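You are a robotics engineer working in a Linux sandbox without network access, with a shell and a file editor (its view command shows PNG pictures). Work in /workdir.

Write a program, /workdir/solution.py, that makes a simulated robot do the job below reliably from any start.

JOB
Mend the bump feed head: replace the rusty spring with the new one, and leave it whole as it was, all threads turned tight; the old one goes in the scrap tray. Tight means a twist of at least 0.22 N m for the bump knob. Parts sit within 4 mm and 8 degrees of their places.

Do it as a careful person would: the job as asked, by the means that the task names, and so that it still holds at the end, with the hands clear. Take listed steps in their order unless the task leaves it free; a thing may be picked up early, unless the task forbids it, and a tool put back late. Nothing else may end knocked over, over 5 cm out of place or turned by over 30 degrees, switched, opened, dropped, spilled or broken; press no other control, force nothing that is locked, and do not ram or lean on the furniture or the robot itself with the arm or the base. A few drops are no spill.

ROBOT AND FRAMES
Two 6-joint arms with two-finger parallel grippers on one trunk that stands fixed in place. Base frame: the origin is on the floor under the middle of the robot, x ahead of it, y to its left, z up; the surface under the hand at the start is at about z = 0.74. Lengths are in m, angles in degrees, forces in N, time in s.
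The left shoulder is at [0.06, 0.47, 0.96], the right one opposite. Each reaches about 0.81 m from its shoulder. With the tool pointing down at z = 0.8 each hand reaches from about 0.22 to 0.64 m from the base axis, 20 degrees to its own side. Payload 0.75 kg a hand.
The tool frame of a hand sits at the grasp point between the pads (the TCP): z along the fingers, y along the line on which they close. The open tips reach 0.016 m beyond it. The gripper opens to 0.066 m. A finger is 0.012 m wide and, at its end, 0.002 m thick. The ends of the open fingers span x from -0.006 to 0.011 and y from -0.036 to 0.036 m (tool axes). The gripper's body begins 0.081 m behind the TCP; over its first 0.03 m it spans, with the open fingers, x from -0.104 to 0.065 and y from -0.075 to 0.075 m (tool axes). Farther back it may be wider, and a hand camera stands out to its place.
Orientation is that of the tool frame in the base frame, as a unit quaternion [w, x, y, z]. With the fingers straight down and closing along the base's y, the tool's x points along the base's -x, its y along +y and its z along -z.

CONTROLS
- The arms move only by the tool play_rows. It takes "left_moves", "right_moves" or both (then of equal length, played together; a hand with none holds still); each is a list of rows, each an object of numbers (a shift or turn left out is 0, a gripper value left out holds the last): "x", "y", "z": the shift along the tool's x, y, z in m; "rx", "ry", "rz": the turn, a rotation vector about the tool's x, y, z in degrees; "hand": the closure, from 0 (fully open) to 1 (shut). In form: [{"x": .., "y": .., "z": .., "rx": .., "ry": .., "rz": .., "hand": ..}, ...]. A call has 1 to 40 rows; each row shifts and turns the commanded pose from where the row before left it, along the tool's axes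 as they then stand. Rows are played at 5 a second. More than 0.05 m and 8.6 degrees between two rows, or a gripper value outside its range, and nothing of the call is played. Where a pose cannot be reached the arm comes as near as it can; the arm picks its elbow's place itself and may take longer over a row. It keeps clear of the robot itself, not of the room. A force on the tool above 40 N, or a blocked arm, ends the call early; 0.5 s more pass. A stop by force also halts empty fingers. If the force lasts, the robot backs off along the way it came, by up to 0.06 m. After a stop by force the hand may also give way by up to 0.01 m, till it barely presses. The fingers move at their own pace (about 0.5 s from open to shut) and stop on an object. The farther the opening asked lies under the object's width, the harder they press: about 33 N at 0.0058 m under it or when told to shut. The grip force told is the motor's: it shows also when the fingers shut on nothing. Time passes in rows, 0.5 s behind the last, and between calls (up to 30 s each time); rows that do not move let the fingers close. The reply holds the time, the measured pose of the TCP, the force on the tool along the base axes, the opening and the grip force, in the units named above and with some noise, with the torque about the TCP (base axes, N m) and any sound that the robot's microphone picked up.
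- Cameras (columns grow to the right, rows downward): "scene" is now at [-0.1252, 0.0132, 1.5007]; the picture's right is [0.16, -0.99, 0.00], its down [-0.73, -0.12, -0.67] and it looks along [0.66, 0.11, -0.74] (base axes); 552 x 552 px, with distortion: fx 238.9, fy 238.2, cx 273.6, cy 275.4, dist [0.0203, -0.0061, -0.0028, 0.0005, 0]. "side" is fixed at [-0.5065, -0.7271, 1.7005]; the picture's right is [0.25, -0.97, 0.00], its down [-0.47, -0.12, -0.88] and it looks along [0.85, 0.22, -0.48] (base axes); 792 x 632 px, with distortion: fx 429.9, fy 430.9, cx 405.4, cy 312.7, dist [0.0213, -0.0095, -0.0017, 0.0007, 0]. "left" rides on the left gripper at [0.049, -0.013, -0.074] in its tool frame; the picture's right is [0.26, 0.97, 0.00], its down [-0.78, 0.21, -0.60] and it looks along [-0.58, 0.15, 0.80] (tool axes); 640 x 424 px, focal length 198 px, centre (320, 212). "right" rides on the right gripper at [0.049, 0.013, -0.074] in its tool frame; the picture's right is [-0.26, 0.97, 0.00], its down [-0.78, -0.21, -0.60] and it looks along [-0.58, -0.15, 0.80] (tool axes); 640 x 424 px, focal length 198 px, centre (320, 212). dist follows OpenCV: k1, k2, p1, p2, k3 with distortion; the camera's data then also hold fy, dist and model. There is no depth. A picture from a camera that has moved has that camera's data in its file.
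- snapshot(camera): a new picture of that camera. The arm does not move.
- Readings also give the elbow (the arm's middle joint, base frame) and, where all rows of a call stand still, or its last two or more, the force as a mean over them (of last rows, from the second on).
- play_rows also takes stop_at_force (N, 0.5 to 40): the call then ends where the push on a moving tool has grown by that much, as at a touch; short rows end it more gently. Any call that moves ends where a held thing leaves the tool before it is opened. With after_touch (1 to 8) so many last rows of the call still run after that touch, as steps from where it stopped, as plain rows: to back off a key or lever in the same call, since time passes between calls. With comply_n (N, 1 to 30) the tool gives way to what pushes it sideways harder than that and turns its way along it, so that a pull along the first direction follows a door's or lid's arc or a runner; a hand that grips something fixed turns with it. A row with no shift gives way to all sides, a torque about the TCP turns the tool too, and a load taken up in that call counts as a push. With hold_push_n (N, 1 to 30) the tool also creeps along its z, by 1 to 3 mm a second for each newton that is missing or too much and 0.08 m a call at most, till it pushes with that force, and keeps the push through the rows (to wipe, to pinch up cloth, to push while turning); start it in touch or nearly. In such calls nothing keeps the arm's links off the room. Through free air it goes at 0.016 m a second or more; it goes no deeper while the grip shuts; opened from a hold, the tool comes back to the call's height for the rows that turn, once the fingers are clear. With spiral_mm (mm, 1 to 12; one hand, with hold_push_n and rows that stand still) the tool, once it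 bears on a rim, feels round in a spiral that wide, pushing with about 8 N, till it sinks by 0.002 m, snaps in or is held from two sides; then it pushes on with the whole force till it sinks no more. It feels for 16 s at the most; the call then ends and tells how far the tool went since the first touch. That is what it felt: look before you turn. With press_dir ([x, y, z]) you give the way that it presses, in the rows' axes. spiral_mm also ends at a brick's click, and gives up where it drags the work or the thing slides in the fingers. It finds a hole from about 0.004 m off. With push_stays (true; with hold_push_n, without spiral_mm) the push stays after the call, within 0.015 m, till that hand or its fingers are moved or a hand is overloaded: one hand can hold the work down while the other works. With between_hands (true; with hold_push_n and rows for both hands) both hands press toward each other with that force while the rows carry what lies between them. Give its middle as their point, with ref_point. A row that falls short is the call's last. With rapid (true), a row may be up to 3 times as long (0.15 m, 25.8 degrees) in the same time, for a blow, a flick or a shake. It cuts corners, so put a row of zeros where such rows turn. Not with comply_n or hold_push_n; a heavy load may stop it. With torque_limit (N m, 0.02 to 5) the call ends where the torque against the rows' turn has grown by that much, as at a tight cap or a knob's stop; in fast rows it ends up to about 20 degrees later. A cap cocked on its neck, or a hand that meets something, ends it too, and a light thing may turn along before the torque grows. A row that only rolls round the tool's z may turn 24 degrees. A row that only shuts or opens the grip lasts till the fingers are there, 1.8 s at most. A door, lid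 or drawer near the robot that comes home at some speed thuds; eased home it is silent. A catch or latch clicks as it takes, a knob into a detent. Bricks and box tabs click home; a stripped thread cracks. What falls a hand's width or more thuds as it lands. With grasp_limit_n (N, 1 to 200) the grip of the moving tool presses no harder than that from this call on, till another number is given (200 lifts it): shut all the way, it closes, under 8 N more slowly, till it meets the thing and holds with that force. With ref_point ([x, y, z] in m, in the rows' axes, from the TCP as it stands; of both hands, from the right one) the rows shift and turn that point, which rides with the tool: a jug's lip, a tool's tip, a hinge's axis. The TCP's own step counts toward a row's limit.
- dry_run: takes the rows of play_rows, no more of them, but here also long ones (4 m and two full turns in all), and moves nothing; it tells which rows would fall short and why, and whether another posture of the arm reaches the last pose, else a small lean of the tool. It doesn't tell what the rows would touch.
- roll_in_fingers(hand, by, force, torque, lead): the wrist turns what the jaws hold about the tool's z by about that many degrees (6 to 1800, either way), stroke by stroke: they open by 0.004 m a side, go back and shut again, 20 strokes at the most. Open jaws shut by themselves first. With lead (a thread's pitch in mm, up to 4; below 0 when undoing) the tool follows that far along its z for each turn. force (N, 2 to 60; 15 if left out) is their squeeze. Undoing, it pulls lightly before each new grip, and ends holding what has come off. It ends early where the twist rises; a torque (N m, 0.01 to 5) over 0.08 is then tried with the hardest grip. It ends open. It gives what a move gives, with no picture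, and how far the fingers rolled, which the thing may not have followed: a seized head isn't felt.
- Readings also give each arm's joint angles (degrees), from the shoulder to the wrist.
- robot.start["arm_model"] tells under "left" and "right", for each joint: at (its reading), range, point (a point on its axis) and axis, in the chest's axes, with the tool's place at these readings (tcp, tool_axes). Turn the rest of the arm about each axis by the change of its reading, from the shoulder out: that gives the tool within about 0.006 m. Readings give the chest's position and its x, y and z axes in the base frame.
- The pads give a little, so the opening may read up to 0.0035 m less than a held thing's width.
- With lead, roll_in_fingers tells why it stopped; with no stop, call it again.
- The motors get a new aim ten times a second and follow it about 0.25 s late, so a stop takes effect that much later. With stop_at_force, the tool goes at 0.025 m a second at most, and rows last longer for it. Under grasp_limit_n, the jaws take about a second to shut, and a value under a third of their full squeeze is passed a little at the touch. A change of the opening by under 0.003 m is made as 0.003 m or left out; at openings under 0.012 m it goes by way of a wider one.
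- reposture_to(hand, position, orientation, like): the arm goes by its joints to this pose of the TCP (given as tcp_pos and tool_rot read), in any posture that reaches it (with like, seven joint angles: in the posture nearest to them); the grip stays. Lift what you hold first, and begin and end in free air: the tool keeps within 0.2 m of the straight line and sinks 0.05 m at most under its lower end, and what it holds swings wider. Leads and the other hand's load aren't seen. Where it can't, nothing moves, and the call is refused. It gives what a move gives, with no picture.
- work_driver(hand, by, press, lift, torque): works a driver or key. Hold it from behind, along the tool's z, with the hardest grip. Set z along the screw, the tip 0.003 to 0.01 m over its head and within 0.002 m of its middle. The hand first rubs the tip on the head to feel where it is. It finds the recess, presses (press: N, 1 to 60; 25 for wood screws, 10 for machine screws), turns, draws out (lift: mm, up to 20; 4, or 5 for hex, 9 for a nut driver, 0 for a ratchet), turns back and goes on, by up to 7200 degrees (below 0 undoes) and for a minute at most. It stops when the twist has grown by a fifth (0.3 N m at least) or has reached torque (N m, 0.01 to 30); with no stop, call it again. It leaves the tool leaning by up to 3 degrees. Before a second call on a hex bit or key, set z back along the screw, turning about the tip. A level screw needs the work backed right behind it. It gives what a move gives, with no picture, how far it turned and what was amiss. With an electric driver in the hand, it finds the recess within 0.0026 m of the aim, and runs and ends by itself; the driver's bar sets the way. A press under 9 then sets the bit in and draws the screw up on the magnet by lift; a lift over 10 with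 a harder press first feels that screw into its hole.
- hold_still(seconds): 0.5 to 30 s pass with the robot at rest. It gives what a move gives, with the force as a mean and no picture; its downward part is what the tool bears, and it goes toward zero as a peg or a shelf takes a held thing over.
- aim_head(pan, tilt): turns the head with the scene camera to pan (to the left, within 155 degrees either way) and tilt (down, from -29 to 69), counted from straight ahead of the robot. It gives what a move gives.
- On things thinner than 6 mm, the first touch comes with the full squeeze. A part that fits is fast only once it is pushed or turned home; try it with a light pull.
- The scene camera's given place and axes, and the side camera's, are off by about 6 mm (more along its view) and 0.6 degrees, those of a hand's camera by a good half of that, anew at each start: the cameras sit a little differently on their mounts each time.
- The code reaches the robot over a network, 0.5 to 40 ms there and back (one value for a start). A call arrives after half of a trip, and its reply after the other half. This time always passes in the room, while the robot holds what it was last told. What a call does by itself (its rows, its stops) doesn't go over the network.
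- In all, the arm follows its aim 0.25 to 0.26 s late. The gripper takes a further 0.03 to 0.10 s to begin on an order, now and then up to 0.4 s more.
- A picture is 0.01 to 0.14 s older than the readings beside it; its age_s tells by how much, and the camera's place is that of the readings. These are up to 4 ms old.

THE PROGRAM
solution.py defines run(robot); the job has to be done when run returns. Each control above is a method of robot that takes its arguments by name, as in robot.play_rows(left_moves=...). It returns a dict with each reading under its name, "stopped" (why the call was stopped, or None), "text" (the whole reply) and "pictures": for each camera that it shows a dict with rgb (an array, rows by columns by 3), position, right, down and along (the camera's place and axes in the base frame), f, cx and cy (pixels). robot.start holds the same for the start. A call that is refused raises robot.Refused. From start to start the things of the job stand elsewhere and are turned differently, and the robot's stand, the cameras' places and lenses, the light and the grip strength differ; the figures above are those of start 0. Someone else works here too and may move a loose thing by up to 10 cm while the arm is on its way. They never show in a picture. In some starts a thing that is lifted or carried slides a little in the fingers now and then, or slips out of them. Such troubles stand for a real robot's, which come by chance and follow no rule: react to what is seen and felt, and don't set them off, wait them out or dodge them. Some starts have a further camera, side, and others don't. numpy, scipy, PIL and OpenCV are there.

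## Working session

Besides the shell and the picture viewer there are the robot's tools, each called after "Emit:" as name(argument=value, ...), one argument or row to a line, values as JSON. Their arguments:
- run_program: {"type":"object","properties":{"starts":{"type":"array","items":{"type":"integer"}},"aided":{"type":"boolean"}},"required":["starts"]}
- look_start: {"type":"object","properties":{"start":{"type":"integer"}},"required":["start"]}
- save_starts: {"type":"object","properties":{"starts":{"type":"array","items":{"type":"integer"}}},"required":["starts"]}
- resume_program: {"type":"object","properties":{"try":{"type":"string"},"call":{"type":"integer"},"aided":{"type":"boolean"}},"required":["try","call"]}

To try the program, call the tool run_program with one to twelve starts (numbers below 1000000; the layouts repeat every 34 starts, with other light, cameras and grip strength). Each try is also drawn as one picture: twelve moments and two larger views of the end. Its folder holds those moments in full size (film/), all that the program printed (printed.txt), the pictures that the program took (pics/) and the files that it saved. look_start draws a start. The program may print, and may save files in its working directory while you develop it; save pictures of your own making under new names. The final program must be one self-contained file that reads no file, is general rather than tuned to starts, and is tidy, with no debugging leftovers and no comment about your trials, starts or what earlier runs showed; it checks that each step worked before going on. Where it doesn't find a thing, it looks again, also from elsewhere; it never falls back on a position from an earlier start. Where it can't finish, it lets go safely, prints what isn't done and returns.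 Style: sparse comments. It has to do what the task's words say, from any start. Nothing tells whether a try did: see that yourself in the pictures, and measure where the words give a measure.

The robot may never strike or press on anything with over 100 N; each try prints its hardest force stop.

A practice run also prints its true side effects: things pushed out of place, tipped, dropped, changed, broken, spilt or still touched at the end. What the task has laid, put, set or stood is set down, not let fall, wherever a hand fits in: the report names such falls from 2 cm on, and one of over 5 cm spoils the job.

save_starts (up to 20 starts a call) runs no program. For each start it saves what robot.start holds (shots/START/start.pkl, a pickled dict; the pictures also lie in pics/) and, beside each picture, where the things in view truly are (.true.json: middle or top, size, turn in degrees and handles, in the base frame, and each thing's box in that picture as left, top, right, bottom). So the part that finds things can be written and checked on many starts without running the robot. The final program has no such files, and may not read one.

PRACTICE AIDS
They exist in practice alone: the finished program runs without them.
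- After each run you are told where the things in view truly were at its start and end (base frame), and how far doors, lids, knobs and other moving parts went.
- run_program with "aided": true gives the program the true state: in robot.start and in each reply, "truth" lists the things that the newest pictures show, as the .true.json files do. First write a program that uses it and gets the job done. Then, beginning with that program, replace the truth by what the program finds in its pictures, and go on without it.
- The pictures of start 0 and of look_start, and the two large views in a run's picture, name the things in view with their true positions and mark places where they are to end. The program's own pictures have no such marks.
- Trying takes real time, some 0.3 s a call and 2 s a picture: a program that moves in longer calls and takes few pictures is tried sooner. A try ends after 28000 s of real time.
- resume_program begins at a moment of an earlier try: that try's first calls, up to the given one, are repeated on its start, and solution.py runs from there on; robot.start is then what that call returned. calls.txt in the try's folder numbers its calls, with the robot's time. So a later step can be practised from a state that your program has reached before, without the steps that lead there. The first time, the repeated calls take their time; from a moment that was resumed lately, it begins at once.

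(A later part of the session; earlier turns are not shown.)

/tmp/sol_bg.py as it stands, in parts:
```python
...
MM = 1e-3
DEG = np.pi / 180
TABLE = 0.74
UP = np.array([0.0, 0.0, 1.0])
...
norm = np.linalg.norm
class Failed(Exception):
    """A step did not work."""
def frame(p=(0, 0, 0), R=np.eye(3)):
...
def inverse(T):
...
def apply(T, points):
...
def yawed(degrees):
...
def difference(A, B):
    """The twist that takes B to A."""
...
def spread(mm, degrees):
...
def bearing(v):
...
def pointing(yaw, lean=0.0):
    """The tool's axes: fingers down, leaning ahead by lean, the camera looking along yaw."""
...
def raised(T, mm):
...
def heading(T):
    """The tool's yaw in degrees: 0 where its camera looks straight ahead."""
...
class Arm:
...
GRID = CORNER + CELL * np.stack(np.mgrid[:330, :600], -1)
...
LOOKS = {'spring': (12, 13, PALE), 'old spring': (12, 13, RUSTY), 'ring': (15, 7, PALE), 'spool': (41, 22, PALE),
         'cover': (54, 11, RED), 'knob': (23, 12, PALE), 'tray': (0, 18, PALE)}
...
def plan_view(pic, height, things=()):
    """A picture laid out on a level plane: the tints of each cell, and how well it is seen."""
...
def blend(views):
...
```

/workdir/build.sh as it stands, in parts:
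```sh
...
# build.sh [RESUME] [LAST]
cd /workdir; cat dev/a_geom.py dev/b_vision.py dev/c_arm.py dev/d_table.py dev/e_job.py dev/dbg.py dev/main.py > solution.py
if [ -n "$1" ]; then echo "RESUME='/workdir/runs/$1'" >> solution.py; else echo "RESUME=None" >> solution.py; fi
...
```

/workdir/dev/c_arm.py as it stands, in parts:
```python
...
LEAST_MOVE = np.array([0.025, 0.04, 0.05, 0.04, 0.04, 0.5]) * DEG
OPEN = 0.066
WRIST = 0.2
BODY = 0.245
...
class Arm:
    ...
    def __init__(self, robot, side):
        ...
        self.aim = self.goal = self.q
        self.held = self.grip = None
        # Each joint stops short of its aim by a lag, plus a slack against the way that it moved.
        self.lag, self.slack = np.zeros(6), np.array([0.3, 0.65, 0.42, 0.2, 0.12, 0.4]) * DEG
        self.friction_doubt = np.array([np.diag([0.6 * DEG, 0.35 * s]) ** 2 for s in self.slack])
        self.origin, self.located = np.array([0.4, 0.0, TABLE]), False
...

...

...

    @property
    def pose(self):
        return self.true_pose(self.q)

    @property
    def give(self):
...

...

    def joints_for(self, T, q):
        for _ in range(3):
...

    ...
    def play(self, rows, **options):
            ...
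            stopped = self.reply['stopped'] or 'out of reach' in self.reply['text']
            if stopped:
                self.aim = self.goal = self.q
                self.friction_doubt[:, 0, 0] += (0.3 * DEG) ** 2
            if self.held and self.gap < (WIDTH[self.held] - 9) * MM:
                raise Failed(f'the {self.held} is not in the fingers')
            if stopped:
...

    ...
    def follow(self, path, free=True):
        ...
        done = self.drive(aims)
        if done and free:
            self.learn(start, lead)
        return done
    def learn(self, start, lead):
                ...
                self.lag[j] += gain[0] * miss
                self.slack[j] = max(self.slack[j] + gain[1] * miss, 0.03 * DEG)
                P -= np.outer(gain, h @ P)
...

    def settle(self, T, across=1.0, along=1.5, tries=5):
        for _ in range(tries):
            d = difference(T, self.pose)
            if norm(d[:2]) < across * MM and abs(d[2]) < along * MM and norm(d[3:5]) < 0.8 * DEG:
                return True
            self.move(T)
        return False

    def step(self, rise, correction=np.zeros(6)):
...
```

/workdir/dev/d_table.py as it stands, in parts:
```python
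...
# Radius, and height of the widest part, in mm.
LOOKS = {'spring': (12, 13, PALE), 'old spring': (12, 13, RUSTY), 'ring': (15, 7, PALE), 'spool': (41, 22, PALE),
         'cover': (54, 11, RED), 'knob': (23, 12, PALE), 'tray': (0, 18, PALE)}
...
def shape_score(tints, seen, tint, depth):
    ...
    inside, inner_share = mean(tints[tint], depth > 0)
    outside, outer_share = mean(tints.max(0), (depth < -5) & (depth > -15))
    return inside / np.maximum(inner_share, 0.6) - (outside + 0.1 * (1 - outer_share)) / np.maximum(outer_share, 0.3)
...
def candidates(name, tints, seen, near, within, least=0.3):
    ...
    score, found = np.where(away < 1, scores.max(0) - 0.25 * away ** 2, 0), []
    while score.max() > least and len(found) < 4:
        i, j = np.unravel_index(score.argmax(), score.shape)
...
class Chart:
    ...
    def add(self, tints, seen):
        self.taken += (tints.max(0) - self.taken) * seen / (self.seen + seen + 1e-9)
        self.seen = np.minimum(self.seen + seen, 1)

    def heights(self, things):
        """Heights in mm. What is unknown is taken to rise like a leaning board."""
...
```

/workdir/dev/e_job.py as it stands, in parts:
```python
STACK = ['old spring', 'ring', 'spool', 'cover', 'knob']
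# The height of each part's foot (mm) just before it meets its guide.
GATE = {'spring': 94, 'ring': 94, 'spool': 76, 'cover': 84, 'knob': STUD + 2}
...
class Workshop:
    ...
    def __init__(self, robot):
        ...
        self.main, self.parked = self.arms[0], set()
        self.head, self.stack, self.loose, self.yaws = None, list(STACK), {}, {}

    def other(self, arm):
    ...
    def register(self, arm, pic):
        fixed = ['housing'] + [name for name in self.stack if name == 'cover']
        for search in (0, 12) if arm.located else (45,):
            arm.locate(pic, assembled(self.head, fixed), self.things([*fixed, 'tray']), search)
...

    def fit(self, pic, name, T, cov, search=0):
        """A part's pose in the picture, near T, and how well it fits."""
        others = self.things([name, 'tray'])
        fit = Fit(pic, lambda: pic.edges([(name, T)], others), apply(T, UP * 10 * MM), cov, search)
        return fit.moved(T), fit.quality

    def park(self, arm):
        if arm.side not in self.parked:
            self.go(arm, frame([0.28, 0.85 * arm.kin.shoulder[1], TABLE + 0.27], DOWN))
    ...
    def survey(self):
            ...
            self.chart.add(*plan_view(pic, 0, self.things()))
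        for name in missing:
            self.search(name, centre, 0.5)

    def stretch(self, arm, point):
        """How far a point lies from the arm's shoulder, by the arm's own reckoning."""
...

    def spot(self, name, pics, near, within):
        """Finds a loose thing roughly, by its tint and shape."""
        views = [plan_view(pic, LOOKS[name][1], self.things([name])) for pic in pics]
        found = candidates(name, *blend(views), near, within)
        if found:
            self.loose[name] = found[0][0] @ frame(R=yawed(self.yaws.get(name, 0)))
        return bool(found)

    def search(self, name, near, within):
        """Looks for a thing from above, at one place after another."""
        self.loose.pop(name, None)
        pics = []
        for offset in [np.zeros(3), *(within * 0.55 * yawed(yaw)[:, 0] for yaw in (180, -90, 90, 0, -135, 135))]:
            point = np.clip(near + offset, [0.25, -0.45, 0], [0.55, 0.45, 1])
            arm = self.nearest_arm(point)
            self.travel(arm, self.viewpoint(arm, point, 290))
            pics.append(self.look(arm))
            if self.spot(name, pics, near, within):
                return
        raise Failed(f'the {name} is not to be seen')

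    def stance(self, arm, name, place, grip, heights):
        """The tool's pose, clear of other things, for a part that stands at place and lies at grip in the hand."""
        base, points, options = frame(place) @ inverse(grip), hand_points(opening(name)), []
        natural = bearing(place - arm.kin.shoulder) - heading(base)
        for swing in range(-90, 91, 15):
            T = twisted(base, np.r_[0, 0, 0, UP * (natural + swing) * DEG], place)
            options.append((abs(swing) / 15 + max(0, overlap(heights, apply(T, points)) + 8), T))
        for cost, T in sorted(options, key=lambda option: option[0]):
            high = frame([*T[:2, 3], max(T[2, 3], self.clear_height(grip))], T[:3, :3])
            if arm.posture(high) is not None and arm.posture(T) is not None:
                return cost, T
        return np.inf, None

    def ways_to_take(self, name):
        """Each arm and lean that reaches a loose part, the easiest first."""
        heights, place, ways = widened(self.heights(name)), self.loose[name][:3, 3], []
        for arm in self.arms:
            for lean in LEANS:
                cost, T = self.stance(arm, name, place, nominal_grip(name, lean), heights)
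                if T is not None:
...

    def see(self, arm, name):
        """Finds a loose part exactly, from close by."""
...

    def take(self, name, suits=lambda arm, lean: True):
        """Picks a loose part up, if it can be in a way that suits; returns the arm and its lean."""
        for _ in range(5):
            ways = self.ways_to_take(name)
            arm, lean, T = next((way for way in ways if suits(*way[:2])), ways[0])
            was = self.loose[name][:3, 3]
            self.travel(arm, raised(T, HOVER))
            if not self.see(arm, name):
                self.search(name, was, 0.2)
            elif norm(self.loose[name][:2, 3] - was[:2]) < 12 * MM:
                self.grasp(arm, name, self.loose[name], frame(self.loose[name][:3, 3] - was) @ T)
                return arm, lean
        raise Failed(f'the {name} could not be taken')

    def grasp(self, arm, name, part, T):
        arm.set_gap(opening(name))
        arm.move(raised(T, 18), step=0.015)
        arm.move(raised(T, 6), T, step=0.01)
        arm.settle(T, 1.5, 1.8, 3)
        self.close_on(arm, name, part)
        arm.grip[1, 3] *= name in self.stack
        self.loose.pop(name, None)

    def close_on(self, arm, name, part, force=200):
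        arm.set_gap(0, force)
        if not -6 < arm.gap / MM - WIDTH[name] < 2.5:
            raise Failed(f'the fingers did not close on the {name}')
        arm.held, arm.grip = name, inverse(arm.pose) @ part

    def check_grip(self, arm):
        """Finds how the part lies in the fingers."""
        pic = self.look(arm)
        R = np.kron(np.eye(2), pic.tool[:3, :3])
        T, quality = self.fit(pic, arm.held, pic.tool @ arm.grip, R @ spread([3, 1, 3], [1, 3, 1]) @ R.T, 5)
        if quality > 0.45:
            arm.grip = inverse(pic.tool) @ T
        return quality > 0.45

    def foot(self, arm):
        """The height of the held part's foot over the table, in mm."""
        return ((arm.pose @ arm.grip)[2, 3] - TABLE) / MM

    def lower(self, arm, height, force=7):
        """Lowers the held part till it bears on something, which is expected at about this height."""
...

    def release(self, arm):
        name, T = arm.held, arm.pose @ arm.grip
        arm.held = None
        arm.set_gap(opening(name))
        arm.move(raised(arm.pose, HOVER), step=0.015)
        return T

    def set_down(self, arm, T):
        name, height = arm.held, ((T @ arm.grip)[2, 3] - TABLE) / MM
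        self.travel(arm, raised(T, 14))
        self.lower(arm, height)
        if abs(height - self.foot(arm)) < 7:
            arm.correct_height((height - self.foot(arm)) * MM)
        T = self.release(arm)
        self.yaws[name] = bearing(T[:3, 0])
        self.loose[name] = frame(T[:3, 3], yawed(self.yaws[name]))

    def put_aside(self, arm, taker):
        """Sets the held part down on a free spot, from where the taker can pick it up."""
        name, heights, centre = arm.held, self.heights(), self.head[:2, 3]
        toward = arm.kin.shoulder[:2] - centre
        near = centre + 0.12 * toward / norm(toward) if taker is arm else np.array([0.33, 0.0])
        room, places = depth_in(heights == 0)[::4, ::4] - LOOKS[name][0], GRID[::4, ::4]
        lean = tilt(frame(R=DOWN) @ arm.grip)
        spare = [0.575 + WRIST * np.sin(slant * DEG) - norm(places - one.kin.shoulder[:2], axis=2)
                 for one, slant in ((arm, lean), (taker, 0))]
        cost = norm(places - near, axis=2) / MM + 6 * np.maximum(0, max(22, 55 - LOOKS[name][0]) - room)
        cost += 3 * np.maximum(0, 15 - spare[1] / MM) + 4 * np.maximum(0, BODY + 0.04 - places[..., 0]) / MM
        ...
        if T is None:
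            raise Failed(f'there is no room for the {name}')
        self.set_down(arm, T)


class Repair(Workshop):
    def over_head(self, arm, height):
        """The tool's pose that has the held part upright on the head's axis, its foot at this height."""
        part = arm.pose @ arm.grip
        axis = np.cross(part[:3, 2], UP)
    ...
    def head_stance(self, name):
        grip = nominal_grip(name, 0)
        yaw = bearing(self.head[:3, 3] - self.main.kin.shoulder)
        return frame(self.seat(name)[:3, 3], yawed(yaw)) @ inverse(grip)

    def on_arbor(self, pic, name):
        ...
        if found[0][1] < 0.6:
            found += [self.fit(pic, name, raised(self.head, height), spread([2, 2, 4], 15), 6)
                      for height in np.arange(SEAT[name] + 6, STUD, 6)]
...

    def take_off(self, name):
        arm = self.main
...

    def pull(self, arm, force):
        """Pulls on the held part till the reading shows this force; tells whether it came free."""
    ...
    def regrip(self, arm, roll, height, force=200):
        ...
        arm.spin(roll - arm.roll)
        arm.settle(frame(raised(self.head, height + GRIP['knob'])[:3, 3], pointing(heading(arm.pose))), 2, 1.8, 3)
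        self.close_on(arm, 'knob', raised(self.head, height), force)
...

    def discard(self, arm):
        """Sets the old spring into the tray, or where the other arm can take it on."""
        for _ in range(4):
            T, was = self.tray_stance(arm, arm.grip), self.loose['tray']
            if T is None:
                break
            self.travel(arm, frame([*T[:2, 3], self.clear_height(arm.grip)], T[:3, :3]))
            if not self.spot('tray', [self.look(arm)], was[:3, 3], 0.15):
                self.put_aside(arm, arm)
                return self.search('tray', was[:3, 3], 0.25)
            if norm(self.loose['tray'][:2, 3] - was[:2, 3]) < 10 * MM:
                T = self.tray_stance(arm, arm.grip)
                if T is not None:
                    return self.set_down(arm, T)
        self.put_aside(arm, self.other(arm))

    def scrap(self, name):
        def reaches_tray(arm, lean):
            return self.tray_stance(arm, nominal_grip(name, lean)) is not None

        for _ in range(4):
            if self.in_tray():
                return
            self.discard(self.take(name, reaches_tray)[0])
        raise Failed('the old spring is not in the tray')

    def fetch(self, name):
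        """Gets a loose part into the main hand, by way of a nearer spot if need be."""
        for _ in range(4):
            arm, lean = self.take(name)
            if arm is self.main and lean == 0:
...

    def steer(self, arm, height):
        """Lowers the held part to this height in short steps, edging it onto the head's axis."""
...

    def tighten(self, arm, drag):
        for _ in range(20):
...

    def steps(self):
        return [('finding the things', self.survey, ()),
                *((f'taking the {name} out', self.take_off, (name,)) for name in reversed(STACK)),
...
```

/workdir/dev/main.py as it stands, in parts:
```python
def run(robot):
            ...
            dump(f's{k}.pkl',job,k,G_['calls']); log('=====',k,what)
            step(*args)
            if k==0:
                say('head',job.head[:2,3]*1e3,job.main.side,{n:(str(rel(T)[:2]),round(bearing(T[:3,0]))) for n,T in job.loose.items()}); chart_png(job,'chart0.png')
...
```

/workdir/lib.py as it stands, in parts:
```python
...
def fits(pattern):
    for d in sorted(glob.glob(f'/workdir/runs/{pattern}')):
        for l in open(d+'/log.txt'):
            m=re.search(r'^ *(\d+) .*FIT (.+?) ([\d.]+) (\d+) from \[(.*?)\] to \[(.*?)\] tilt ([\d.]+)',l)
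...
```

```bash
cd /workdir && diff dev/b_vision.py bak/019/b_vision.py; diff dev/e_job.py bak/019/e_job.py && echo same
cat > t3.py <<'EOF'
from lib import *
# tints inside each loose part at close range, and rough-candidate error by assumed height
for run,no,name,q,a,b in fits('019_*'):
    if a[2]==0:
        pic,H,things=load(run,no); others=[t for t in things if t[0] not in (name,'tray')]
        T0=frame(H[:3,3]+a*MM)
        f=Fit(pic,lambda:pic.edges([(name,T0)],others),apply(T0,UP*.01),spread([4,4,1.5],.7),14); T=f.moved(T0)
        tints,seen=plan_view(pic,LOOKS[name][1],[t for t in things if t[0]!=name])
        m=(norm(GRID-T[:2,3],axis=2)<LOOKS[name][0]*MM)&(seen>0)
        print(run[9:],no,name,'q',q,round(float(f.quality),2),'d',((T[:3,3]-T0[:3,3])@pic.tool[:3,:3]*1e3),'tints',[round(float(t[m].mean()),2) for t in tints])
EOF
python3 t3.py | sort -k3,3 -s | cut -c1-120
```

```text
163c163
<         for sigma in ([None, 6, 4, 3, 2] if search > 20 else [None] if search else [3, 2]) + [1.5, 1.2, 1, 1]:
---
>         for sigma in ([None, 6, 4] if search > 12 else [None] if search else []) + [3, 2, 1.5, 1, 1]:
171c171
<                 self.solve(pixels + self.best_shift(pixels, search), np.ones(len(pixels)), 1.0, 100.0)
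---
>                 self.solve(pixels + self.best_shift(pixels, search), np.ones(len(pixels)), 3.0, 100.0)
same
1 234 cover q 0.77 0.77 d [ 0.6 -0.4 -0.7] tints [0.03, 0.89, 0.85]
12 262 cover q 0.79 0.79 d [-0.1 -0.9  0.2] tints [0.01, 0.88, 0.86]
2 252 cover q 0.81 0.81 d [ 0.2 -0.4 -0.2] tints [0.0, 0.91, 0.88]
25 237 cover q 0.72 0.72 d [-0.7 -0.8 -0.7] tints [0.0, 0.93, 0.86]
3 246 cover q 0.73 0.73 d [-0.2  1.2  1. ] tints [0.01, 0.89, 0.86]
33 270 cover q 0.76 0.76 d [-0.5  0.7  1. ] tints [0.02, 0.89, 0.84]
8 268 cover q 0.83 0.83 d [ 0.1  0.2 -0.3] tints [0.0, 0.9, 0.86]
1 266 knob q 0.81 0.81 d [ 0.6 -2.3  0.4] tints [0.76, 0.2, 0.0]
12 294 knob q 0.91 0.92 d [ 0.2 -0.6  0.4] tints [0.83, 0.24, 0.0]
2 286 knob q 0.84 0.86 d [-0.3 -0.4  0.2] tints [0.93, 0.33, 0.0]
25 282 knob q 0.86 0.84 d [1.9 0.6 0.3] tints [0.9, 0.27, 0.0]
3 276 knob q 0.89 0.89 d [-0.5 -0.9  1.1] tints [0.8, 0.24, 0.0]
33 302 knob q 0.86 0.88 d [ 0.2 -2.   0.5] tints [0.85, 0.24, 0.0]
8 299 knob q 0.89 0.87 d [ 1.  -0.1  0.6] tints [0.91, 0.27, 0.0]
1 326 old spring q 0.84 0.85 d [1.6 0.8 1.2] tints [0.01, 0.77, 0.02]
12 348 old spring q 0.65 0.67 d [0.5 0.  0.6] tints [0.0, 0.76, 0.0]
2 338 old spring q 0.79 0.77 d [1.  0.6 1. ] tints [0.0, 0.78, 0.01]
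2 352 old spring q 0.76 0.75 d [2.3 0.1 0.9] tints [0.0, 0.9, 0.02]
3 337 old spring q 0.79 0.74 d [1.7 1.  1.4] tints [0.0, 0.77, 0.05]
8 355 old spring q 0.69 0.69 d [2.  0.9 0.8] tints [0.0, 0.75, 0.05]
1 182 ring q 0.81 0.79 d [ 1.6 -0.3 -0.7] tints [0.73, 0.0, 0.0]
12 194 ring q 0.77 0.77 d [ 0.  -1.3  1.5] tints [0.68, 0.0, 0.0]
2 201 ring q 0.85 0.85 d [ 1.3 -1.4 -0.5] tints [0.79, 0.01, 0.0]
20 204 ring q 0.81 0.81 d [1.9 0.  0. ] tints [0.79, 0.0, 0.0]
25 184 ring q 0.81 0.8 d [ 2.   0.4 -0.9] tints [0.74, 0.0, 0.0]
3 193 ring q 0.69 0.67 d [ 1.1 -0.  -0.1] tints [0.7, 0.0, 0.0]
33 182 ring q 0.78 0.78 d [ 1.  -1.1 -0.1] tints [0.7, 0.0, 0.0]
8 204 ring q 0.81 0.82 d [ 0.5  0.4 -0.5] tints [0.76, 0.0, 0.0]
1 205 spool q 0.74 0.73 d [ 0.9 -0.7 -0.4] tints [0.93, 0.09, 0.0]
12 231 spool q 0.86 0.86 d [ 1.  -0.3  0.8] tints [0.95, 0.14, 0.0]
12 233 spool q 0.78 0.79 d [0.  0.3 2. ] tints [0.93, 0.17, 0.0]
2 225 spool q 0.72 0.73 d [-0.1 -0.6 -0.3] tints [0.99, 0.19, 0.0]
20 242 spool q 0.75 0.74 d [ 0.1 -0.2 -1.1] tints [0.99, 0.18, 0.0]
25 208 spool q 0.64 0.64 d [-0.3  0.2 -1. ] tints [0.97, 0.09, 0.0]
3 218 spool q 0.7 0.7 d [-0.4  0.6  0.4] tints [0.96, 0.18, 0.0]
33 242 spool q 0.76 0.76 d [-0.5 -0.3 -0. ] tints [0.98, 0.12, 0.0]
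8 240 spool q 0.72 0.71 d [-0.7  1.1  1.7] tints [0.99, 0.17, 0.0]
1 153 spring q 0.7 0.71 d [ 1.6 -1.7  1.3] tints [0.35, 0.34, 0.0]
12 150 spring q 0.7 0.7 d [ 4.  -0.5  0.2] tints [0.5, 0.08, 0.0]
12 164 spring q 0.76 0.76 d [ 0.7 -1.5  1.2] tints [0.68, 0.08, 0.0]
2 155 spring q 0.3 0.75 d [ 9.2 -0.7 -0.2] tints [0.5, 0.07, 0.0]
2 159 spring q 0.41 0.68 d [ 8.2  0.2 -0.3] tints [0.41, 0.09, 0.0]
2 173 spring q 0.68 0.68 d [ 4.5 -1.5  0.9] tints [0.44, 0.14, 0.0]
20 154 spring q 0.62 0.46 d [ 7.5 -3.9  0.9] tints [0.8, 0.15, 0.0]
20 156 spring q 0.53 0.49 d [3.7 1.5 2. ] tints [0.68, 0.11, 0.0]
20 158 spring q 0.41 0.44 d [5.8 0.3 0.1] tints [0.75, 0.15, 0.0]
20 173 spring q 0.73 0.72 d [3.3 1.3 0.6] tints [0.59, 0.09, 0.0]
25 155 spring q 0.54 0.51 d [ 2.2 -0.2  1.3] tints [0.51, 0.25, 0.0]
3 149 spring q 0.68 0.7 d [ 2.7 -0.3  1. ] tints [0.56, 0.17, 0.0]
3 163 spring q 0.48 0.45 d [ 2.2 -1.4  1.5] tints [0.63, 0.24, 0.0]
33 153 spring q 0.59 0.53 d [ 4.8 -3.3  2.2] tints [0.31, 0.21, 0.0]
8 159 spring q 0.67 0.65 d [ 4.7 -0.4  0.9] tints [0.46, 0.1, 0.0]
8 175 spring q 0.75 0.74 d [ 3.  -3.7  0.9] tints [0.39, 0.17, 0.0]
```

```bash
cd /workdir && cat > t4.py <<'EOF'
from lib import *
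for d in sorted(glob.glob('runs/019_*')):
    run=d[5:]; txt=open(d+'/log.txt').read(); part=txt[:txt.index('===== 1')]
    nos=[int(m) for m in re.findall(r'^ *(\d+) +\d+  LOOK . True',part,re.M)]
    tr=np.array(eval(re.search(r'TRUTH new spring (\[.*?\])',txt)[1]))[:2]; hc=np.array(eval(re.search(r'TRUTH head cover (\[.*?\])',txt)[1]))[:2]
    L=[load(run,n) for n in nos]; H=L[0][1]; things=assembled(H); tr=tr-hc+H[:2,3]
    tray=candidates('tray',*blend([plan_view(p,18,things) for p,_,_ in L]),H[:3,3],.45)[0][0]; things+=[('tray',tray)]
    for h in (18,):
        tints,seen=blend([plan_view(p,h,things) for p,_,_ in L]); out=[]
        for T,s in candidates('spring',tints,seen,H[:3,3],.45,.2):
            r=norm(GRID-T[:2,3],axis=2); m=(r>.025)&(r<.06)&(seen>.05)
            qs=[Fit(p,lambda:p.edges([('spring',T)],things[:3]),apply(T,UP*.01),spread([4,4,1.5],.7),6).quality for p,_,_ in L]
            out.append(f"{'*' if norm(T[:2,3]-tr)<.02 else ' '}{s:.2f} ctx{tints.max(0)[m].mean():.2f} q{max(qs):.2f}/{np.median([q for q in qs if q] or [0]):.2f}"+(f' e{norm(T[:2,3]-tr)*1e3:.0f}' if norm(T[:2,3]-tr)<.02 else ''))
        print(run[9:],h,' | '.join(out))
EOF
python3 t4.py
```

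```text
1 18 *0.73 ctx0.01 q0.84/0.75 e10 |  0.56 ctx0.33 q0.36/0.19 |  0.55 ctx0.38 q0.37/0.29 |  0.53 ctx0.26 q0.42/0.28
12 18 *0.87 ctx0.00 q0.79/0.65 e7 |  0.57 ctx0.40 q0.21/0.18 |  0.55 ctx0.29 q0.32/0.29 |  0.51 ctx0.43 q0.30/0.25
2 18 *0.64 ctx0.01 q0.63/0.61 e15 |  0.56 ctx0.34 q0.44/0.27 |  0.53 ctx0.24 q0.36/0.30 |  0.53 ctx0.38 q0.41/0.33
20 18 *0.86 ctx0.00 q0.69/0.62 e3 |  0.57 ctx0.39 q0.31/0.29 |  0.55 ctx0.31 q0.23/0.22 |  0.53 ctx0.40 q0.30/0.23
25 18 *0.85 ctx0.00 q0.70/0.62 e4 |  0.47 ctx0.25 q0.39/0.33 |  0.47 ctx0.44 q0.38/0.23 |  0.43 ctx0.34 q0.37/0.27
3 18 *0.79 ctx0.00 q0.65/0.63 e3 |  0.57 ctx0.29 q0.37/0.19 |  0.56 ctx0.41 q0.27/0.19 |  0.52 ctx0.35 q0.35/0.25
33 18 *0.88 ctx0.01 q0.71/0.57 e14 |  0.55 ctx0.39 q0.32/0.26 |  0.54 ctx0.35 q0.30/0.17 |  0.52 ctx0.28 q0.31/0.22
8 18 *0.60 ctx0.00 q0.91/0.70 e3 |  0.54 ctx0.41 q0.32/0.26 |  0.53 ctx0.33 q0.28/0.22 |  0.51 ctx0.28 q0.32/0.27
```

```bash
cd /workdir && python3 - <<'EOF'
def sub(path, pairs):
    s=open(path).read()
    for a,b in pairs:
        assert s.count(a)==1,(path,s.count(a),a)
        s=s.replace(a,b)
    open(path,'w').write(s)
sub('dev/c_arm.py',[
("OPEN = 0.066\n","SLACK = np.array([0.28, 0.63, 0.45, 0.25, 0.12, 0.33]) * DEG\nTOUCH = 6.5\nOPEN = 0.066\n"),
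("np.zeros(6), np.array([0.3, 0.65, 0.42, 0.2, 0.12, 0.4]) * DEG","np.zeros(6), SLACK.copy()"),
("np.diag([0.6 * DEG, 0.35 * s]) ** 2 for s in self.slack","np.diag([0.6 * DEG, 0.2 * s]) ** 2 for s in SLACK"),
("max(self.slack[j] + gain[1] * miss, 0.03 * DEG)","np.clip(self.slack[j] + gain[1] * miss, 0.6 * SLACK[j], 1.4 * SLACK[j])"),
("        if done and free:\n","        if done and free and abs(self.force[2]) < TOUCH:\n"),
("            if self.held and self.gap < (WIDTH[self.held] - 9) * MM:\n","            if self.has_dropped:\n"),
("""    def joints_for(self, T, q):""","""    @property
    def has_dropped(self):
        return self.held is not None and self.gap < (WIDTH[self.held] - 7) * MM

    def joints_for(self, T, q):"""),
("""    def settle(self, T, across=1.0, along=1.5, tries=5):
        for _ in range(tries):
            d = difference(T, self.pose)
            if norm(d[:2]) < across * MM and abs(d[2]) < along * MM and norm(d[3:5]) < 0.8 * DEG:
                return True
            self.move(T)
        return False
""","""    def settle(self, T, across):
        for _ in range(3):
            d = difference(T, self.pose)
            if self.force[2] > TOUCH or norm(d[:2]) < across * MM and abs(d[2]) < 1.8 * MM and norm(d[3:5]) < 0.8 * DEG:
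                return
            self.move(T)
"""),
])
sub('dev/d_table.py',[
("'spring': (12, 13, PALE)","'spring': (12, 18, PALE)"),
("mean(tints.max(0), (depth < -5)","mean(tints[RUSTY] if tint == RUSTY else tints.max(0), (depth < -5)"),
("len(found) < 4","len(found) < 6"),
("seen / (self.seen + seen + 1e-9)","seen / (0.5 * self.seen + seen + 1e-9)"),
("""    def heights(self, things):""","""    def block(self, place, radius):
        near = norm(GRID - place[:2], axis=2) < radius * MM
        self.taken[near], self.seen[near] = 1, 1

    def heights(self, things):"""),
])
s=open('dev/e_job.py').read()
def between(a,b): return s[s.index(a):s.index(b)]
pairs=[
(between("# The height of each part's foot (mm) just before","LEANS ="),
"""# The height of each part's foot (mm) where it meets its guide.
ENTRY = {'spring': 86, 'ring': 86, 'spool': 72, 'cover': 80.4, 'knob': STUD}
"""),
("""        self.head, self.stack, self.loose, self.yaws = None, list(STACK), {}, {}
""","""        self.head, self.stack, self.latched = None, list(STACK), True
        self.loose, self.lost, self.yaws = {}, {}, {}
"""),
("""        fixed = ['housing'] + [name for name in self.stack if name == 'cover']
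""","""        fixed = ['housing'] + ['cover'] * self.latched
"""),
(between("    def fit(self, pic, name","    def park("),
'''    def fit(self, pic, name, T, cov, search=0):
        """A part's pose in the picture, searched for within so many mm of T, and how well it fits."""
        others, middle = self.things([name, 'tray']), apply(T, UP * 10 * MM)
        reach = min(20, int(np.ceil(search * MM * pic.f / norm(middle - pic.pose[:3, 3]))))
        fit = Fit(pic, lambda: pic.edges([(name, T)], others), middle, cov, reach)
        return fit.moved(T), fit.quality * min(1, fit.count / 35)

'''),
("""        for name in missing:
            self.search(name, centre, 0.5)
""","""        for name in missing:
            if not self.search(name, centre, 0.5):
                raise Failed(f'the {name} is not to be seen')
"""),
(between("    def spot(self, name","    def stance("),
'''    def spot(self, name, pics, near, within):
        """Finds a loose thing by its tint and shape, and makes sure of a part by its outline."""
        known = self.things([name, 'tray'] if name == 'old spring' else [name])
        views = [plan_view(pic, LOOKS[name][1], known) for pic in pics]
        found = candidates(name, *blend(views), near, within, 0.3 if name == 'tray' else 0.15)
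        if name != 'tray':
            places = [T[:3, 3] for T, _ in found] + [T[:3, 3] for other, T in self.loose.items() if other == name]
            found = [self.make_out(name, pics, place) for place in places]
            found = sorted((one for one in found if one[1] > 0.42), key=lambda one: -one[1])
        if found:
            self.loose[name] = found[0][0]
        return bool(found)

    def make_out(self, name, pics, place):
        """The pose of a part that stands near place, and how well it fits most of the pictures."""
        R = yawed(self.yaws.get(name, 0))
        fits = [self.fit(pic, name, frame(place, R), spread([4, 4, 1.5], 0.7), 10) for pic in pics]
        fits = sorted((one for one in fits if one[1] > 0), key=lambda one: one[1]) or fits
        T, quality = fits[len(fits) // 2]
        return frame(T[:3, 3], R), quality

    def search(self, name, near, within, views=7):
        """Looks for a thing from above, at one place after another."""
        offsets = [np.zeros(3), *(within * 0.55 * yawed(yaw)[:, 0] for yaw in (180, -90, 90, 0, -135, 135))]
        pics = []
        for offset in offsets[:views]:
            point = np.clip(near + offset, [0.25, -0.45, 0], [0.55, 0.45, 1])
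            arm = self.nearest_arm(point)
            self.travel(arm, self.viewpoint(arm, point, 260))
            pics.append(self.look(arm))
            if self.spot(name, pics if name == 'tray' else pics[-1:], near, within):
                return True
        return False

    def lose(self, name, place):
        self.lost[name] = place
        self.loose.pop(name, None)
        if name in self.stack:
            self.stack.remove(name)

    def see(self, arm, name):
        """Finds a loose thing anew; tells by how many mm it is off the place where it was taken to be."""
        was = self.loose[name][:3, 3]
        if not self.spot(name, [self.look(arm)], was, 0.15):
            self.lose(name, was)
            raise Failed(f'the {name} is not where it was')
        return norm(self.loose[name][:2, 3] - was[:2]) / MM

'''),
(between("    def see(self, arm, name):","    def close_on("),
'''    def take(self, name, suits=lambda arm, lean: True):
        """Picks a loose part up, if it can be in a way that suits; returns the arm and its lean."""
        for _ in range(6):
            ways = self.ways_to_take(name)
            arm, lean, T = next((way for way in ways if suits(*way[:2])), ways[0])
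            reach = inverse(self.loose[name]) @ T
            self.travel(arm, raised(T, HOVER))
            if self.see(arm, name) > 12:
                continue
            was = self.loose[name]
            arm.set_gap(opening(name))
            arm.move(raised(was @ reach, 24), step=0.015)
            self.spot(name, [self.look(arm, chart=False)], was[:3, 3], 0.1)
            if norm(self.loose[name][:2, 3] - was[:2, 3]) < 5 * MM:
                self.grasp(arm, name, self.loose[name], self.loose[name] @ reach)
                arm.grip[1, 3] = 0
                del self.loose[name]
                return arm, lean
            arm.move(raised(arm.pose, 25))
        raise Failed(f'the {name} could not be taken')

    def grasp(self, arm, name, part, T):
        arm.move(raised(T, 6), T, step=0.01)
        arm.settle(T, 1.5)
        if arm.pose[2, 3] > T[2, 3] + 6 * MM:
            raise Failed(f'the fingers do not get round the {name}')
        self.close_on(arm, name, part)

'''),
(between("    def check_grip(","    def foot("),
'''    def check_grip(self, arm):
        """Finds how the part lies in the fingers: much as before, unless it has clearly slid."""
        pic = self.look(arm)
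        R = np.kron(np.eye(2), pic.tool[:3, :3])
        kept, slid = (self.fit(pic, arm.held, pic.tool @ arm.grip, R @ cov @ R.T, search)
                      for cov, search in ((spread([2, 1, 2], 0.6), 2), (spread([5, 1, 5], [1, 8, 1]), 8)))
        T, quality = slid if slid[1] > kept[1] + 0.06 else kept
        if quality > 0.35:
            arm.grip = inverse(pic.tool) @ T

'''),
(between("    def lower(","    def release("),
'''    def bears(self, arm, step, force, correction=np.zeros(6)):
        """One step down; tells whether the held part now bears on something."""
        sunk = -arm.step(-step, correction)
        return arm.force[2] > force + 6 * (sunk > 0.6 * step)

    def lower(self, arm, height, force=7):
        """Lowers the held part till it bears on something, which is expected at about this height."""
        while self.foot(arm) > height - 14:
            if self.bears(arm, np.clip(self.foot(arm) - height - 3, np.clip(5 * arm.give, 2, 4), 8), force):
                break

'''),
(between("    def release(","    def put_aside("),
'''    def release(self, arm):
        gap, arm.held = opening(arm.held) if arm.held else max(arm.gap + 18 * MM, 40 * MM), None
        arm.set_gap(gap)
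        arm.move(raised(arm.pose, HOVER), step=0.015)

    def set_down(self, arm, T, wary=True):
        """Sets the held part down with the tool at T. A wary hand keeps it where it bears too early or too late."""
        name, height = arm.held, ((T @ arm.grip)[2, 3] - TABLE) / MM
        self.travel(arm, raised(T, 14))
        self.lower(arm, height)
        if abs(height - self.foot(arm)) < 8:
            arm.correct_height((height - self.foot(arm)) * MM)
        elif wary:
            arm.goal = arm.q
            arm.step(HOVER)
            return False
        part = arm.pose @ arm.grip
        self.yaws[name] = bearing(part[:3, 0])
        self.loose[name] = frame([*part[:2, 3], TABLE + height * MM], yawed(self.yaws[name]))
        self.release(arm)
        self.see(arm, name)
        return True

'''),
("""    def put_aside(self, arm, taker):
        \"\"\"Sets the held part down on a free spot, from where the taker can pick it up.\"\"\"
""","""    def put_aside(self, arm, taker):
        T = self.free_spot(arm, taker)
        if not self.set_down(arm, T):
            self.chart.block((T @ arm.grip)[:3, 3], LOOKS[arm.held][0] + 10)
            self.check_grip(arm)
            self.set_down(arm, self.free_spot(arm, taker), wary=False)

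    def free_spot(self, arm, taker):
        \"\"\"The tool's pose for setting the held part down, where the taker can pick it up.\"\"\"
"""),
("""            raise Failed(f'there is no room for the {name}')
        self.set_down(arm, T)
""","""            raise Failed(f'there is no room for the {name}')
        return T
"""),
("""class Repair(Workshop):
""","""class Repair(Workshop):
    swing = 0

"""),
("""        yaw = bearing(self.head[:3, 3] - self.main.kin.shoulder)
""","""        yaw = bearing(self.head[:3, 3] - self.main.kin.shoulder) + self.swing
"""),
("spread([2, 2, 4], 15), 6)","spread([2, 2, 4], 15), 4)"),
(between("    def take_off(","    def pull("),
'''    def inspect(self, name):
        T = self.head_stance(name)
        self.travel(self.main, raised(T, max(35, (self.clear_height() - T[2, 3]) / MM)))
        return self.on_arbor(self.look(self.main), name)

    def draw(self, name):
        """Takes the topmost part out of the head."""
        arm, part, seat = self.main, self.inspect(name), self.seat(name)
        try:
            if part is None:
                raise Failed(f'the {name} is not to be seen in the head')
            if part[2, 3] - seat[2, 3] < 4 * MM:
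                part = seat
            T = frame(apply(part, UP * 5 * MM) - apply(seat, UP * 5 * MM)) @ self.head_stance(name)
            arm.set_gap(opening(name))
            arm.move(raised(T, 18), step=0.015)
            self.grasp(arm, name, part, T)
        except Failed:
            self.lose(name, seat[:3, 3])
            raise
        if name == 'knob':
            self.unscrew(arm)
        elif name == 'cover':
            self.latched = False
            if not self.pull(arm, 32):
                raise Failed('the cover does not come off')
        self.stack.remove(name)
        self.lift_out(arm)

    def take_off(self, name):
        if name in self.stack:
            self.draw(name)
            self.check_grip(self.main)
            if name == 'old spring':
                self.discard(self.main)
            else:
                self.put_aside(self.main, self.main)

    def lift_out(self, arm, height=STUD + 10):
        """Draws the held part straight up, by default clear of the stud."""
        arm.goal, step = arm.q, 6
        while self.foot(arm) < height:
            arm.step(min(step, height + 4 - self.foot(arm)), 0.5 * self.off_axis(arm) * (np.arange(6) < 2))
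            if arm.force[2] < -16:
                self.stack.append(arm.held)
                raise Failed(f'the {arm.held} is stuck')
            step *= 1.6

'''),
("pointing(heading(arm.pose))), 2, 1.8, 3)","pointing(heading(arm.pose))), 2)"),
(between("    def discard(","    def fetch("),
'''    def discard(self, arm):
        """Sets the old spring into the tray, or where the other arm can take it on."""
        for _ in range(4):
            T = self.tray_stance(arm, arm.grip)
            if T is None:
                break
            self.travel(arm, frame([*T[:2, 3], self.clear_height(arm.grip)], T[:3, :3]))
            if self.see(arm, 'tray') < 10:
                T = self.tray_stance(arm, arm.grip)
                if T is not None and self.set_down(arm, T):
                    return
        self.put_aside(arm, self.other(arm))

    def scrap(self, name):
        def reaches_tray(arm, lean):
            return self.tray_stance(arm, nominal_grip(name, lean)) is not None

        for _ in range(5):
            if self.in_tray():
                place = self.loose['tray'][:3, 3]
                arm = self.nearest_arm(place)
                self.travel(arm, self.viewpoint(arm, place, 200))
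                self.see(arm, name)
                self.see(arm, 'tray')
                if self.in_tray():
                    return
            self.discard(self.take(name, reaches_tray)[0])
        raise Failed('the old spring is not in the tray')

'''),
(between("    def steer(","    def tighten("),
'''    def steer(self, arm, height, aside=np.zeros(6)):
        """Lowers the held part in short steps, edging it onto the head's axis; tells whether nothing stopped it."""
        entry = ENTRY[arm.held]
        while self.foot(arm) > height + 1.5:
            error = self.off_axis(arm) + aside
            gain = 0.7 * (norm(error[:2]) > 0.5 * MM and self.foot(arm) > entry)
            if self.bears(arm, np.clip(self.foot(arm) - max(height, entry + 4), 2.5, 5), TOUCH, gain * error):
                return False
        return True

    def wriggle(self, arm):
        """Twists a part that has caught on an edge; tells whether it slid on."""
        for degrees in (-22, 22):
            arm.spin(degrees)
        return arm.force[2] < TOUCH

    def thread_on(self, arm):
        """Lowers the held part over the stud to its place. Where it catches, it is tried a little to one side."""
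        name, entry = arm.held, ENTRY[arm.held]
        rest = {'knob': THREAD, 'cover': SEAT['cover'] + 3}.get(name, SEAT[name])
        for peck in range(12):
            if peck % 3 == 0:
                self.lift_out(arm)
                self.check_grip(arm)
                arm.move(self.over_head(arm, STUD + 16))
                self.steer(arm, entry + 13)
                self.check_grip(arm)
            aside = np.r_[yawed(137 * peck)[:, 0] * 0.35 * MM * np.sqrt(peck), 0, 0, 0]
            if self.steer(arm, entry - 4.5, aside) or self.wriggle(arm):
                self.lower(arm, rest, 7 if name == 'knob' else 9)
            if self.foot(arm) < rest + (1.7 if name == 'knob' else 4.5):
                return
            self.lift_out(arm, entry + 6)
        raise Failed(f'the {name} does not go on')

    def put_on(self, name):
        arm = self.main
        if name in self.stack:
            self.draw(name)
        else:
            self.fetch(name)
        T = self.seat(name) @ inverse(arm.grip)
        if name in ('spring', 'knob') or arm.posture(T) is None or abs(arm.posture(T)[5]) > 140 * DEG:
            T = self.head_stance(name)
        self.travel(arm, raised(T, STUD + 18 - SEAT[name]))
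        if name == 'knob':
            arm.spin(STROKE - arm.roll)
        self.thread_on(arm)
        if name == 'knob':
            self.screw_on(arm)
        else:
            if name == 'cover':
                self.press_home(arm)
            self.stack.append(name)
        self.release(arm)
        if name == 'knob':
            arm.spin(-arm.roll)
        part = self.on_arbor(self.look(arm), name)
        if part is None or part[2, 3] - self.seat(name)[2, 3] > (3 if name in ('cover', 'knob') else 4.5) * MM:
            raise Failed(f'the {name} is not seated')
        self.latched = 'cover' in self.stack

    def press_home(self, arm):
        while arm.force[2] < 35 and self.foot(arm) > SEAT['cover'] - 8:
            arm.step(-3.5 * arm.give)
            if arm.heard('snap', 'click'):
                return
        arm.ease()
        if self.pull(arm, 8):
            raise Failed('the cover does not click home')

    def screw_on(self, arm):
        """Turns the knob down and tight. A softer grip slips before the thread can come to harm."""
        height, drag = THREAD, 0.0
        for stroke in range(14):
            start = arm.roll
            free = arm.spin(-STROKE - start, PITCH * (-STROKE - start) / 360, torque_limit=0.15)
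            if free:
                drag = arm.value('ft_torque')[2]
            if stroke == 0:
                if self.pull(arm, 9):
                    raise Failed('the thread has not caught')
                self.stack.append('knob')
            elif not free and self.tighten(arm, drag):
                return
            height = max(height + PITCH * (arm.roll - start) / 360, SEAT['knob'])
            self.regrip(arm, STROKE, height, 20)
        raise Failed('the knob does not get tight')

'''),
("""    def steps(self):
""",'''    def empty_hands(self):
        for arm in self.arms:
            if arm.has_dropped:
                self.lose(arm.held, (arm.pose @ arm.grip)[:3, 3])
                arm.held = None
            if arm.held and arm.held not in self.stack:
                if norm(self.off_axis(arm)[:2]) < 15 * MM:
                    self.lift_out(arm)
                self.check_grip(arm)
                self.put_aside(arm, self.main)
            elif arm.held or arm.pose[2, 3] < self.clear_height() or arm.gap < 20 * MM:
                self.release(arm)

    def retrieve(self, name, place):
        """Finds a thing that has fallen or been moved: on the table, or back on the arbor."""
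        if not self.search(name, place, 0.2, views=1):
            fits_there = name in [*STACK, 'spring'] and all(SEAT[part] <= SEAT[name] or part == 'ring'
                                                            for part in self.stack)
            if fits_there and norm(place[:2] - self.head[:2, 3]) < 0.12 and self.inspect(name) is not None:
                self.stack.append(name)
            elif not self.search(name, place, 0.35):
                raise Failed(f'the {name} is not to be seen')
        del self.lost[name]

    def attempt(self, step, *args):
        """Does a step, putting things in order and starting it afresh after each mishap."""
        for count in range(8):
            self.swing = (0, 0, 25, -25)[count % 4]
            try:
                if count:
                    self.empty_hands()
                for name, place in list(self.lost.items()):
                    self.retrieve(name, place)
                return step(*args)
            except (Failed, self.robot.Refused) as trouble:
                last = trouble
        raise Failed(last)

    def steps(self):
'''),
]
sub('dev/e_job.py',pairs)
sub('dev/main.py',[("            step(*args)\n","            job.attempt(step,*args)\n")])
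open('dev/dbg.py','a').write('''_fi=Failed.__init__
def _finit(s,*a): _fi(s,*a); say('MISHAP',*a)
Failed.__init__=_finit
''')
EOF
./build.sh && time python3 mock.py 0 20
```

```text
--- 0 []
[18 20s] head [408.1  66.6] left {'tray': ('[  25.9 -252.6]', 96), 'spring': ('[-111.5  -38.4]', 0)}
[372 465s] DONE
[372 465s] real 25 cpu 40
    {'old spring': (2, -1, 4), 'ring': (0, 0, 60), 'spool': (0, 0, 40), 'cover': (0, 0, 58), 'knob': (0, 0, 89), 'spring': (0, 0, 34)} 0.0004214108094123145 True
--- 20 []
[24 31s] head [471.  -69.1] right {'tray': ('[  13.  -132.9]', 162), 'spring': ('[  8.1 148.2]', 0)}
[376 482s] DONE
[376 482s] real 26 cpu 80
    {'old spring': (2, -1, 4), 'ring': (0, 1, 60), 'spool': (0, 0, 40), 'cover': (0, 1, 58), 'knob': (0, 0, 89), 'spring': (0, 1, 34)} 0.0007391013448135973 True
real	0m53.369s
user	1m18.829s
sys	0m1.326s
```

```bash
cd /workdir && cat > ed.py <<'EOF'
def sub(path, *pairs):
    s=open(path).read()
    for p in pairs:
        if len(p)==3:
            a=s[s.index(p[0]):]; a=a[:a.index(p[1])]; assert s.count(p[0])==1,(path,p[0]); b=p[2]
        else: a,b=p
        assert s.count(a)==1,(path,s.count(a),a)
        s=s.replace(a,b)
    open(path,'w').write(s)
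EOF
python3 - <<'EOF'
from ed import sub
sub('dev/c_arm.py',
("    @property\n    def has_dropped","    def joints_for",""),
("self.held = self.grip = None","self.held = self.grip = self.dropped = None"),
("            if self.has_dropped:\n","            if stopped:\n                return False","""            if self.held and ('left the tool' in self.reply['text'] or self.gap < (WIDTH[self.held] - 8) * MM):
                self.dropped, self.held = self.held, None
                raise Failed(f'the {self.dropped} has slipped out of the fingers')
"""))
sub('dev/e_job.py',
("            if arm.has_dropped:\n","            if arm.held and arm.held not in self.stack","""            if arm.dropped:
                self.lose(arm.dropped, (arm.pose @ arm.grip)[:3, 3])
"""),
("            elif arm.held or arm.pose[2, 3] < self.clear_height() or arm.gap < 20 * MM:\n","            elif arm.held or arm.dropped or arm.pose[2, 3] < self.clear_height():\n                arm.dropped = None\n"),
("            fits_there = name in","            if fits_there and",""),
("            if fits_there and norm(place[:2] - self.head[:2, 3]) < 0.12 and self.inspect(name) is not None:\n","""            over_arbor = name != 'tray' and 'knob' not in self.stack and norm(place[:2] - self.head[:2, 3]) < 0.12
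            if over_arbor and self.inspect(name) is not None:
"""))
EOF
cat > mock_events.py <<'EOF'
import numpy as np
def slip(name,t0,z=40,off=(10,5),axial=None):
    def e(s,a):
        if a.held==name and s.t>t0:
            P=a.T@a.grip
            if (P[2,3]-.74)*1e3>z and (axial is None or axial==s.axial(P)):
                if not s.axial(P): P[:2,3]+=np.array(off)*1e-3
                else: P[:2,3]=s.H[:2,3]
                P[2,3]=s.floor(name,P); P[:3,:3]=np.eye(3); s.parts[name]=P; a.held=None; a.gap=0.; print('   * slip',name,P[:3,3].round(3),s.t); return True
    return e
def move(name,t0,off):
    def e(s,a):
        if s.t>t0 and a.held!=name:
            T=s.tray if name=='tray' else s.parts[name]; T[:2,3]+=np.array(off)*1e-3; print('   * move',name,s.t); return True
    return e
EOF
./build.sh && (python3 mock.py "0:slip('cover',0,75):slip('ring',0,70):slip('spool',250,30):move('tray',30,(-60,-40))" & python3 mock.py "20:slip('knob',0,105):slip('spring',0,20):slip('knob',350,110,axial=True):move('ring',230,(-50,60))"; wait)
```

```text
--- 20 ["slip('knob',0,105)", "slip('spring',0,20)", "slip('knob',350,110,axial=True)", "move('ring',230,(-50,60))"]
[24 31s] head [471.  -69.1] right {'tray': ('[  13.  -132.9]', 162), 'spring': ('[  8.1 148.2]', 0)}
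   * slip knob [ 0.5 -0.1  0.8] 121.50000000000075
[72 122s] MISHAP the knob has slipped out of the fingers
   * move ring 230.69999999999757
   * slip spring [0.5 0.1 0.7] 262.7999999999965
[197 266s] MISHAP the spring has slipped out of the fingers
[250 327s] MISHAP the ring is not where it was
[254 332s] MISHAP the ring is out of reach
[254 332s] MISHAP the ring is out of reach
[254 332s] MISHAP the ring is out of reach
[254 332s] MISHAP the ring is out of reach
[254 332s] MISHAP the ring is out of reach
[254 332s] MISHAP the ring is out of reach
[254 332s] MISHAP the ring is out of reach
[254 332s] MISHAP the ring is out of reach
[254 332s] FAILED in 7 putting the ring in Failed(Failed('the ring is out of reach'))
[254 332s] real 41 cpu 41
    {'old spring': (2, -1, 4), 'ring': (-236, -37, 0), 'spool': (-130, -178, 0), 'cover': (-138, 6, 0), 'knob': (-108, -91, 0), 'spring': (0, 1, 34)} 9.6 False
--- 0 ["slip('cover',0,75)", "slip('ring',0,70)", "slip('spool',250,30)", "move('tray',30,(-60,-40))"]
[18 20s] head [408.1  66.6] left {'tray': ('[  25.9 -252.6]', 96), 'spring': ('[-111.5  -38.4]', 0)}
   * move tray 30.099999999999955
   * slip cover [0.4 0.1 0.8] 135.80000000000064
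[91 136s] MISHAP the cover has slipped out of the fingers
   * slip ring [0.4 0.1 0.8] 198.4999999999987
[148 199s] MISHAP the ring has slipped out of the fingers
   * slip spool [0.3 0.3 0.7] 315.2999999999951
[261 317s] MISHAP the spool has slipped out of the fingers
[422 520s] DONE
[422 520s] real 54 cpu 61
    {'old spring': (0, 1, 4), 'ring': (0, 0, 60), 'spool': (0, 0, 40), 'cover': (0, 0, 58), 'knob': (0, 0, 89), 'spring': (0, 0, 34)} 0.00010157679775687964 True
```

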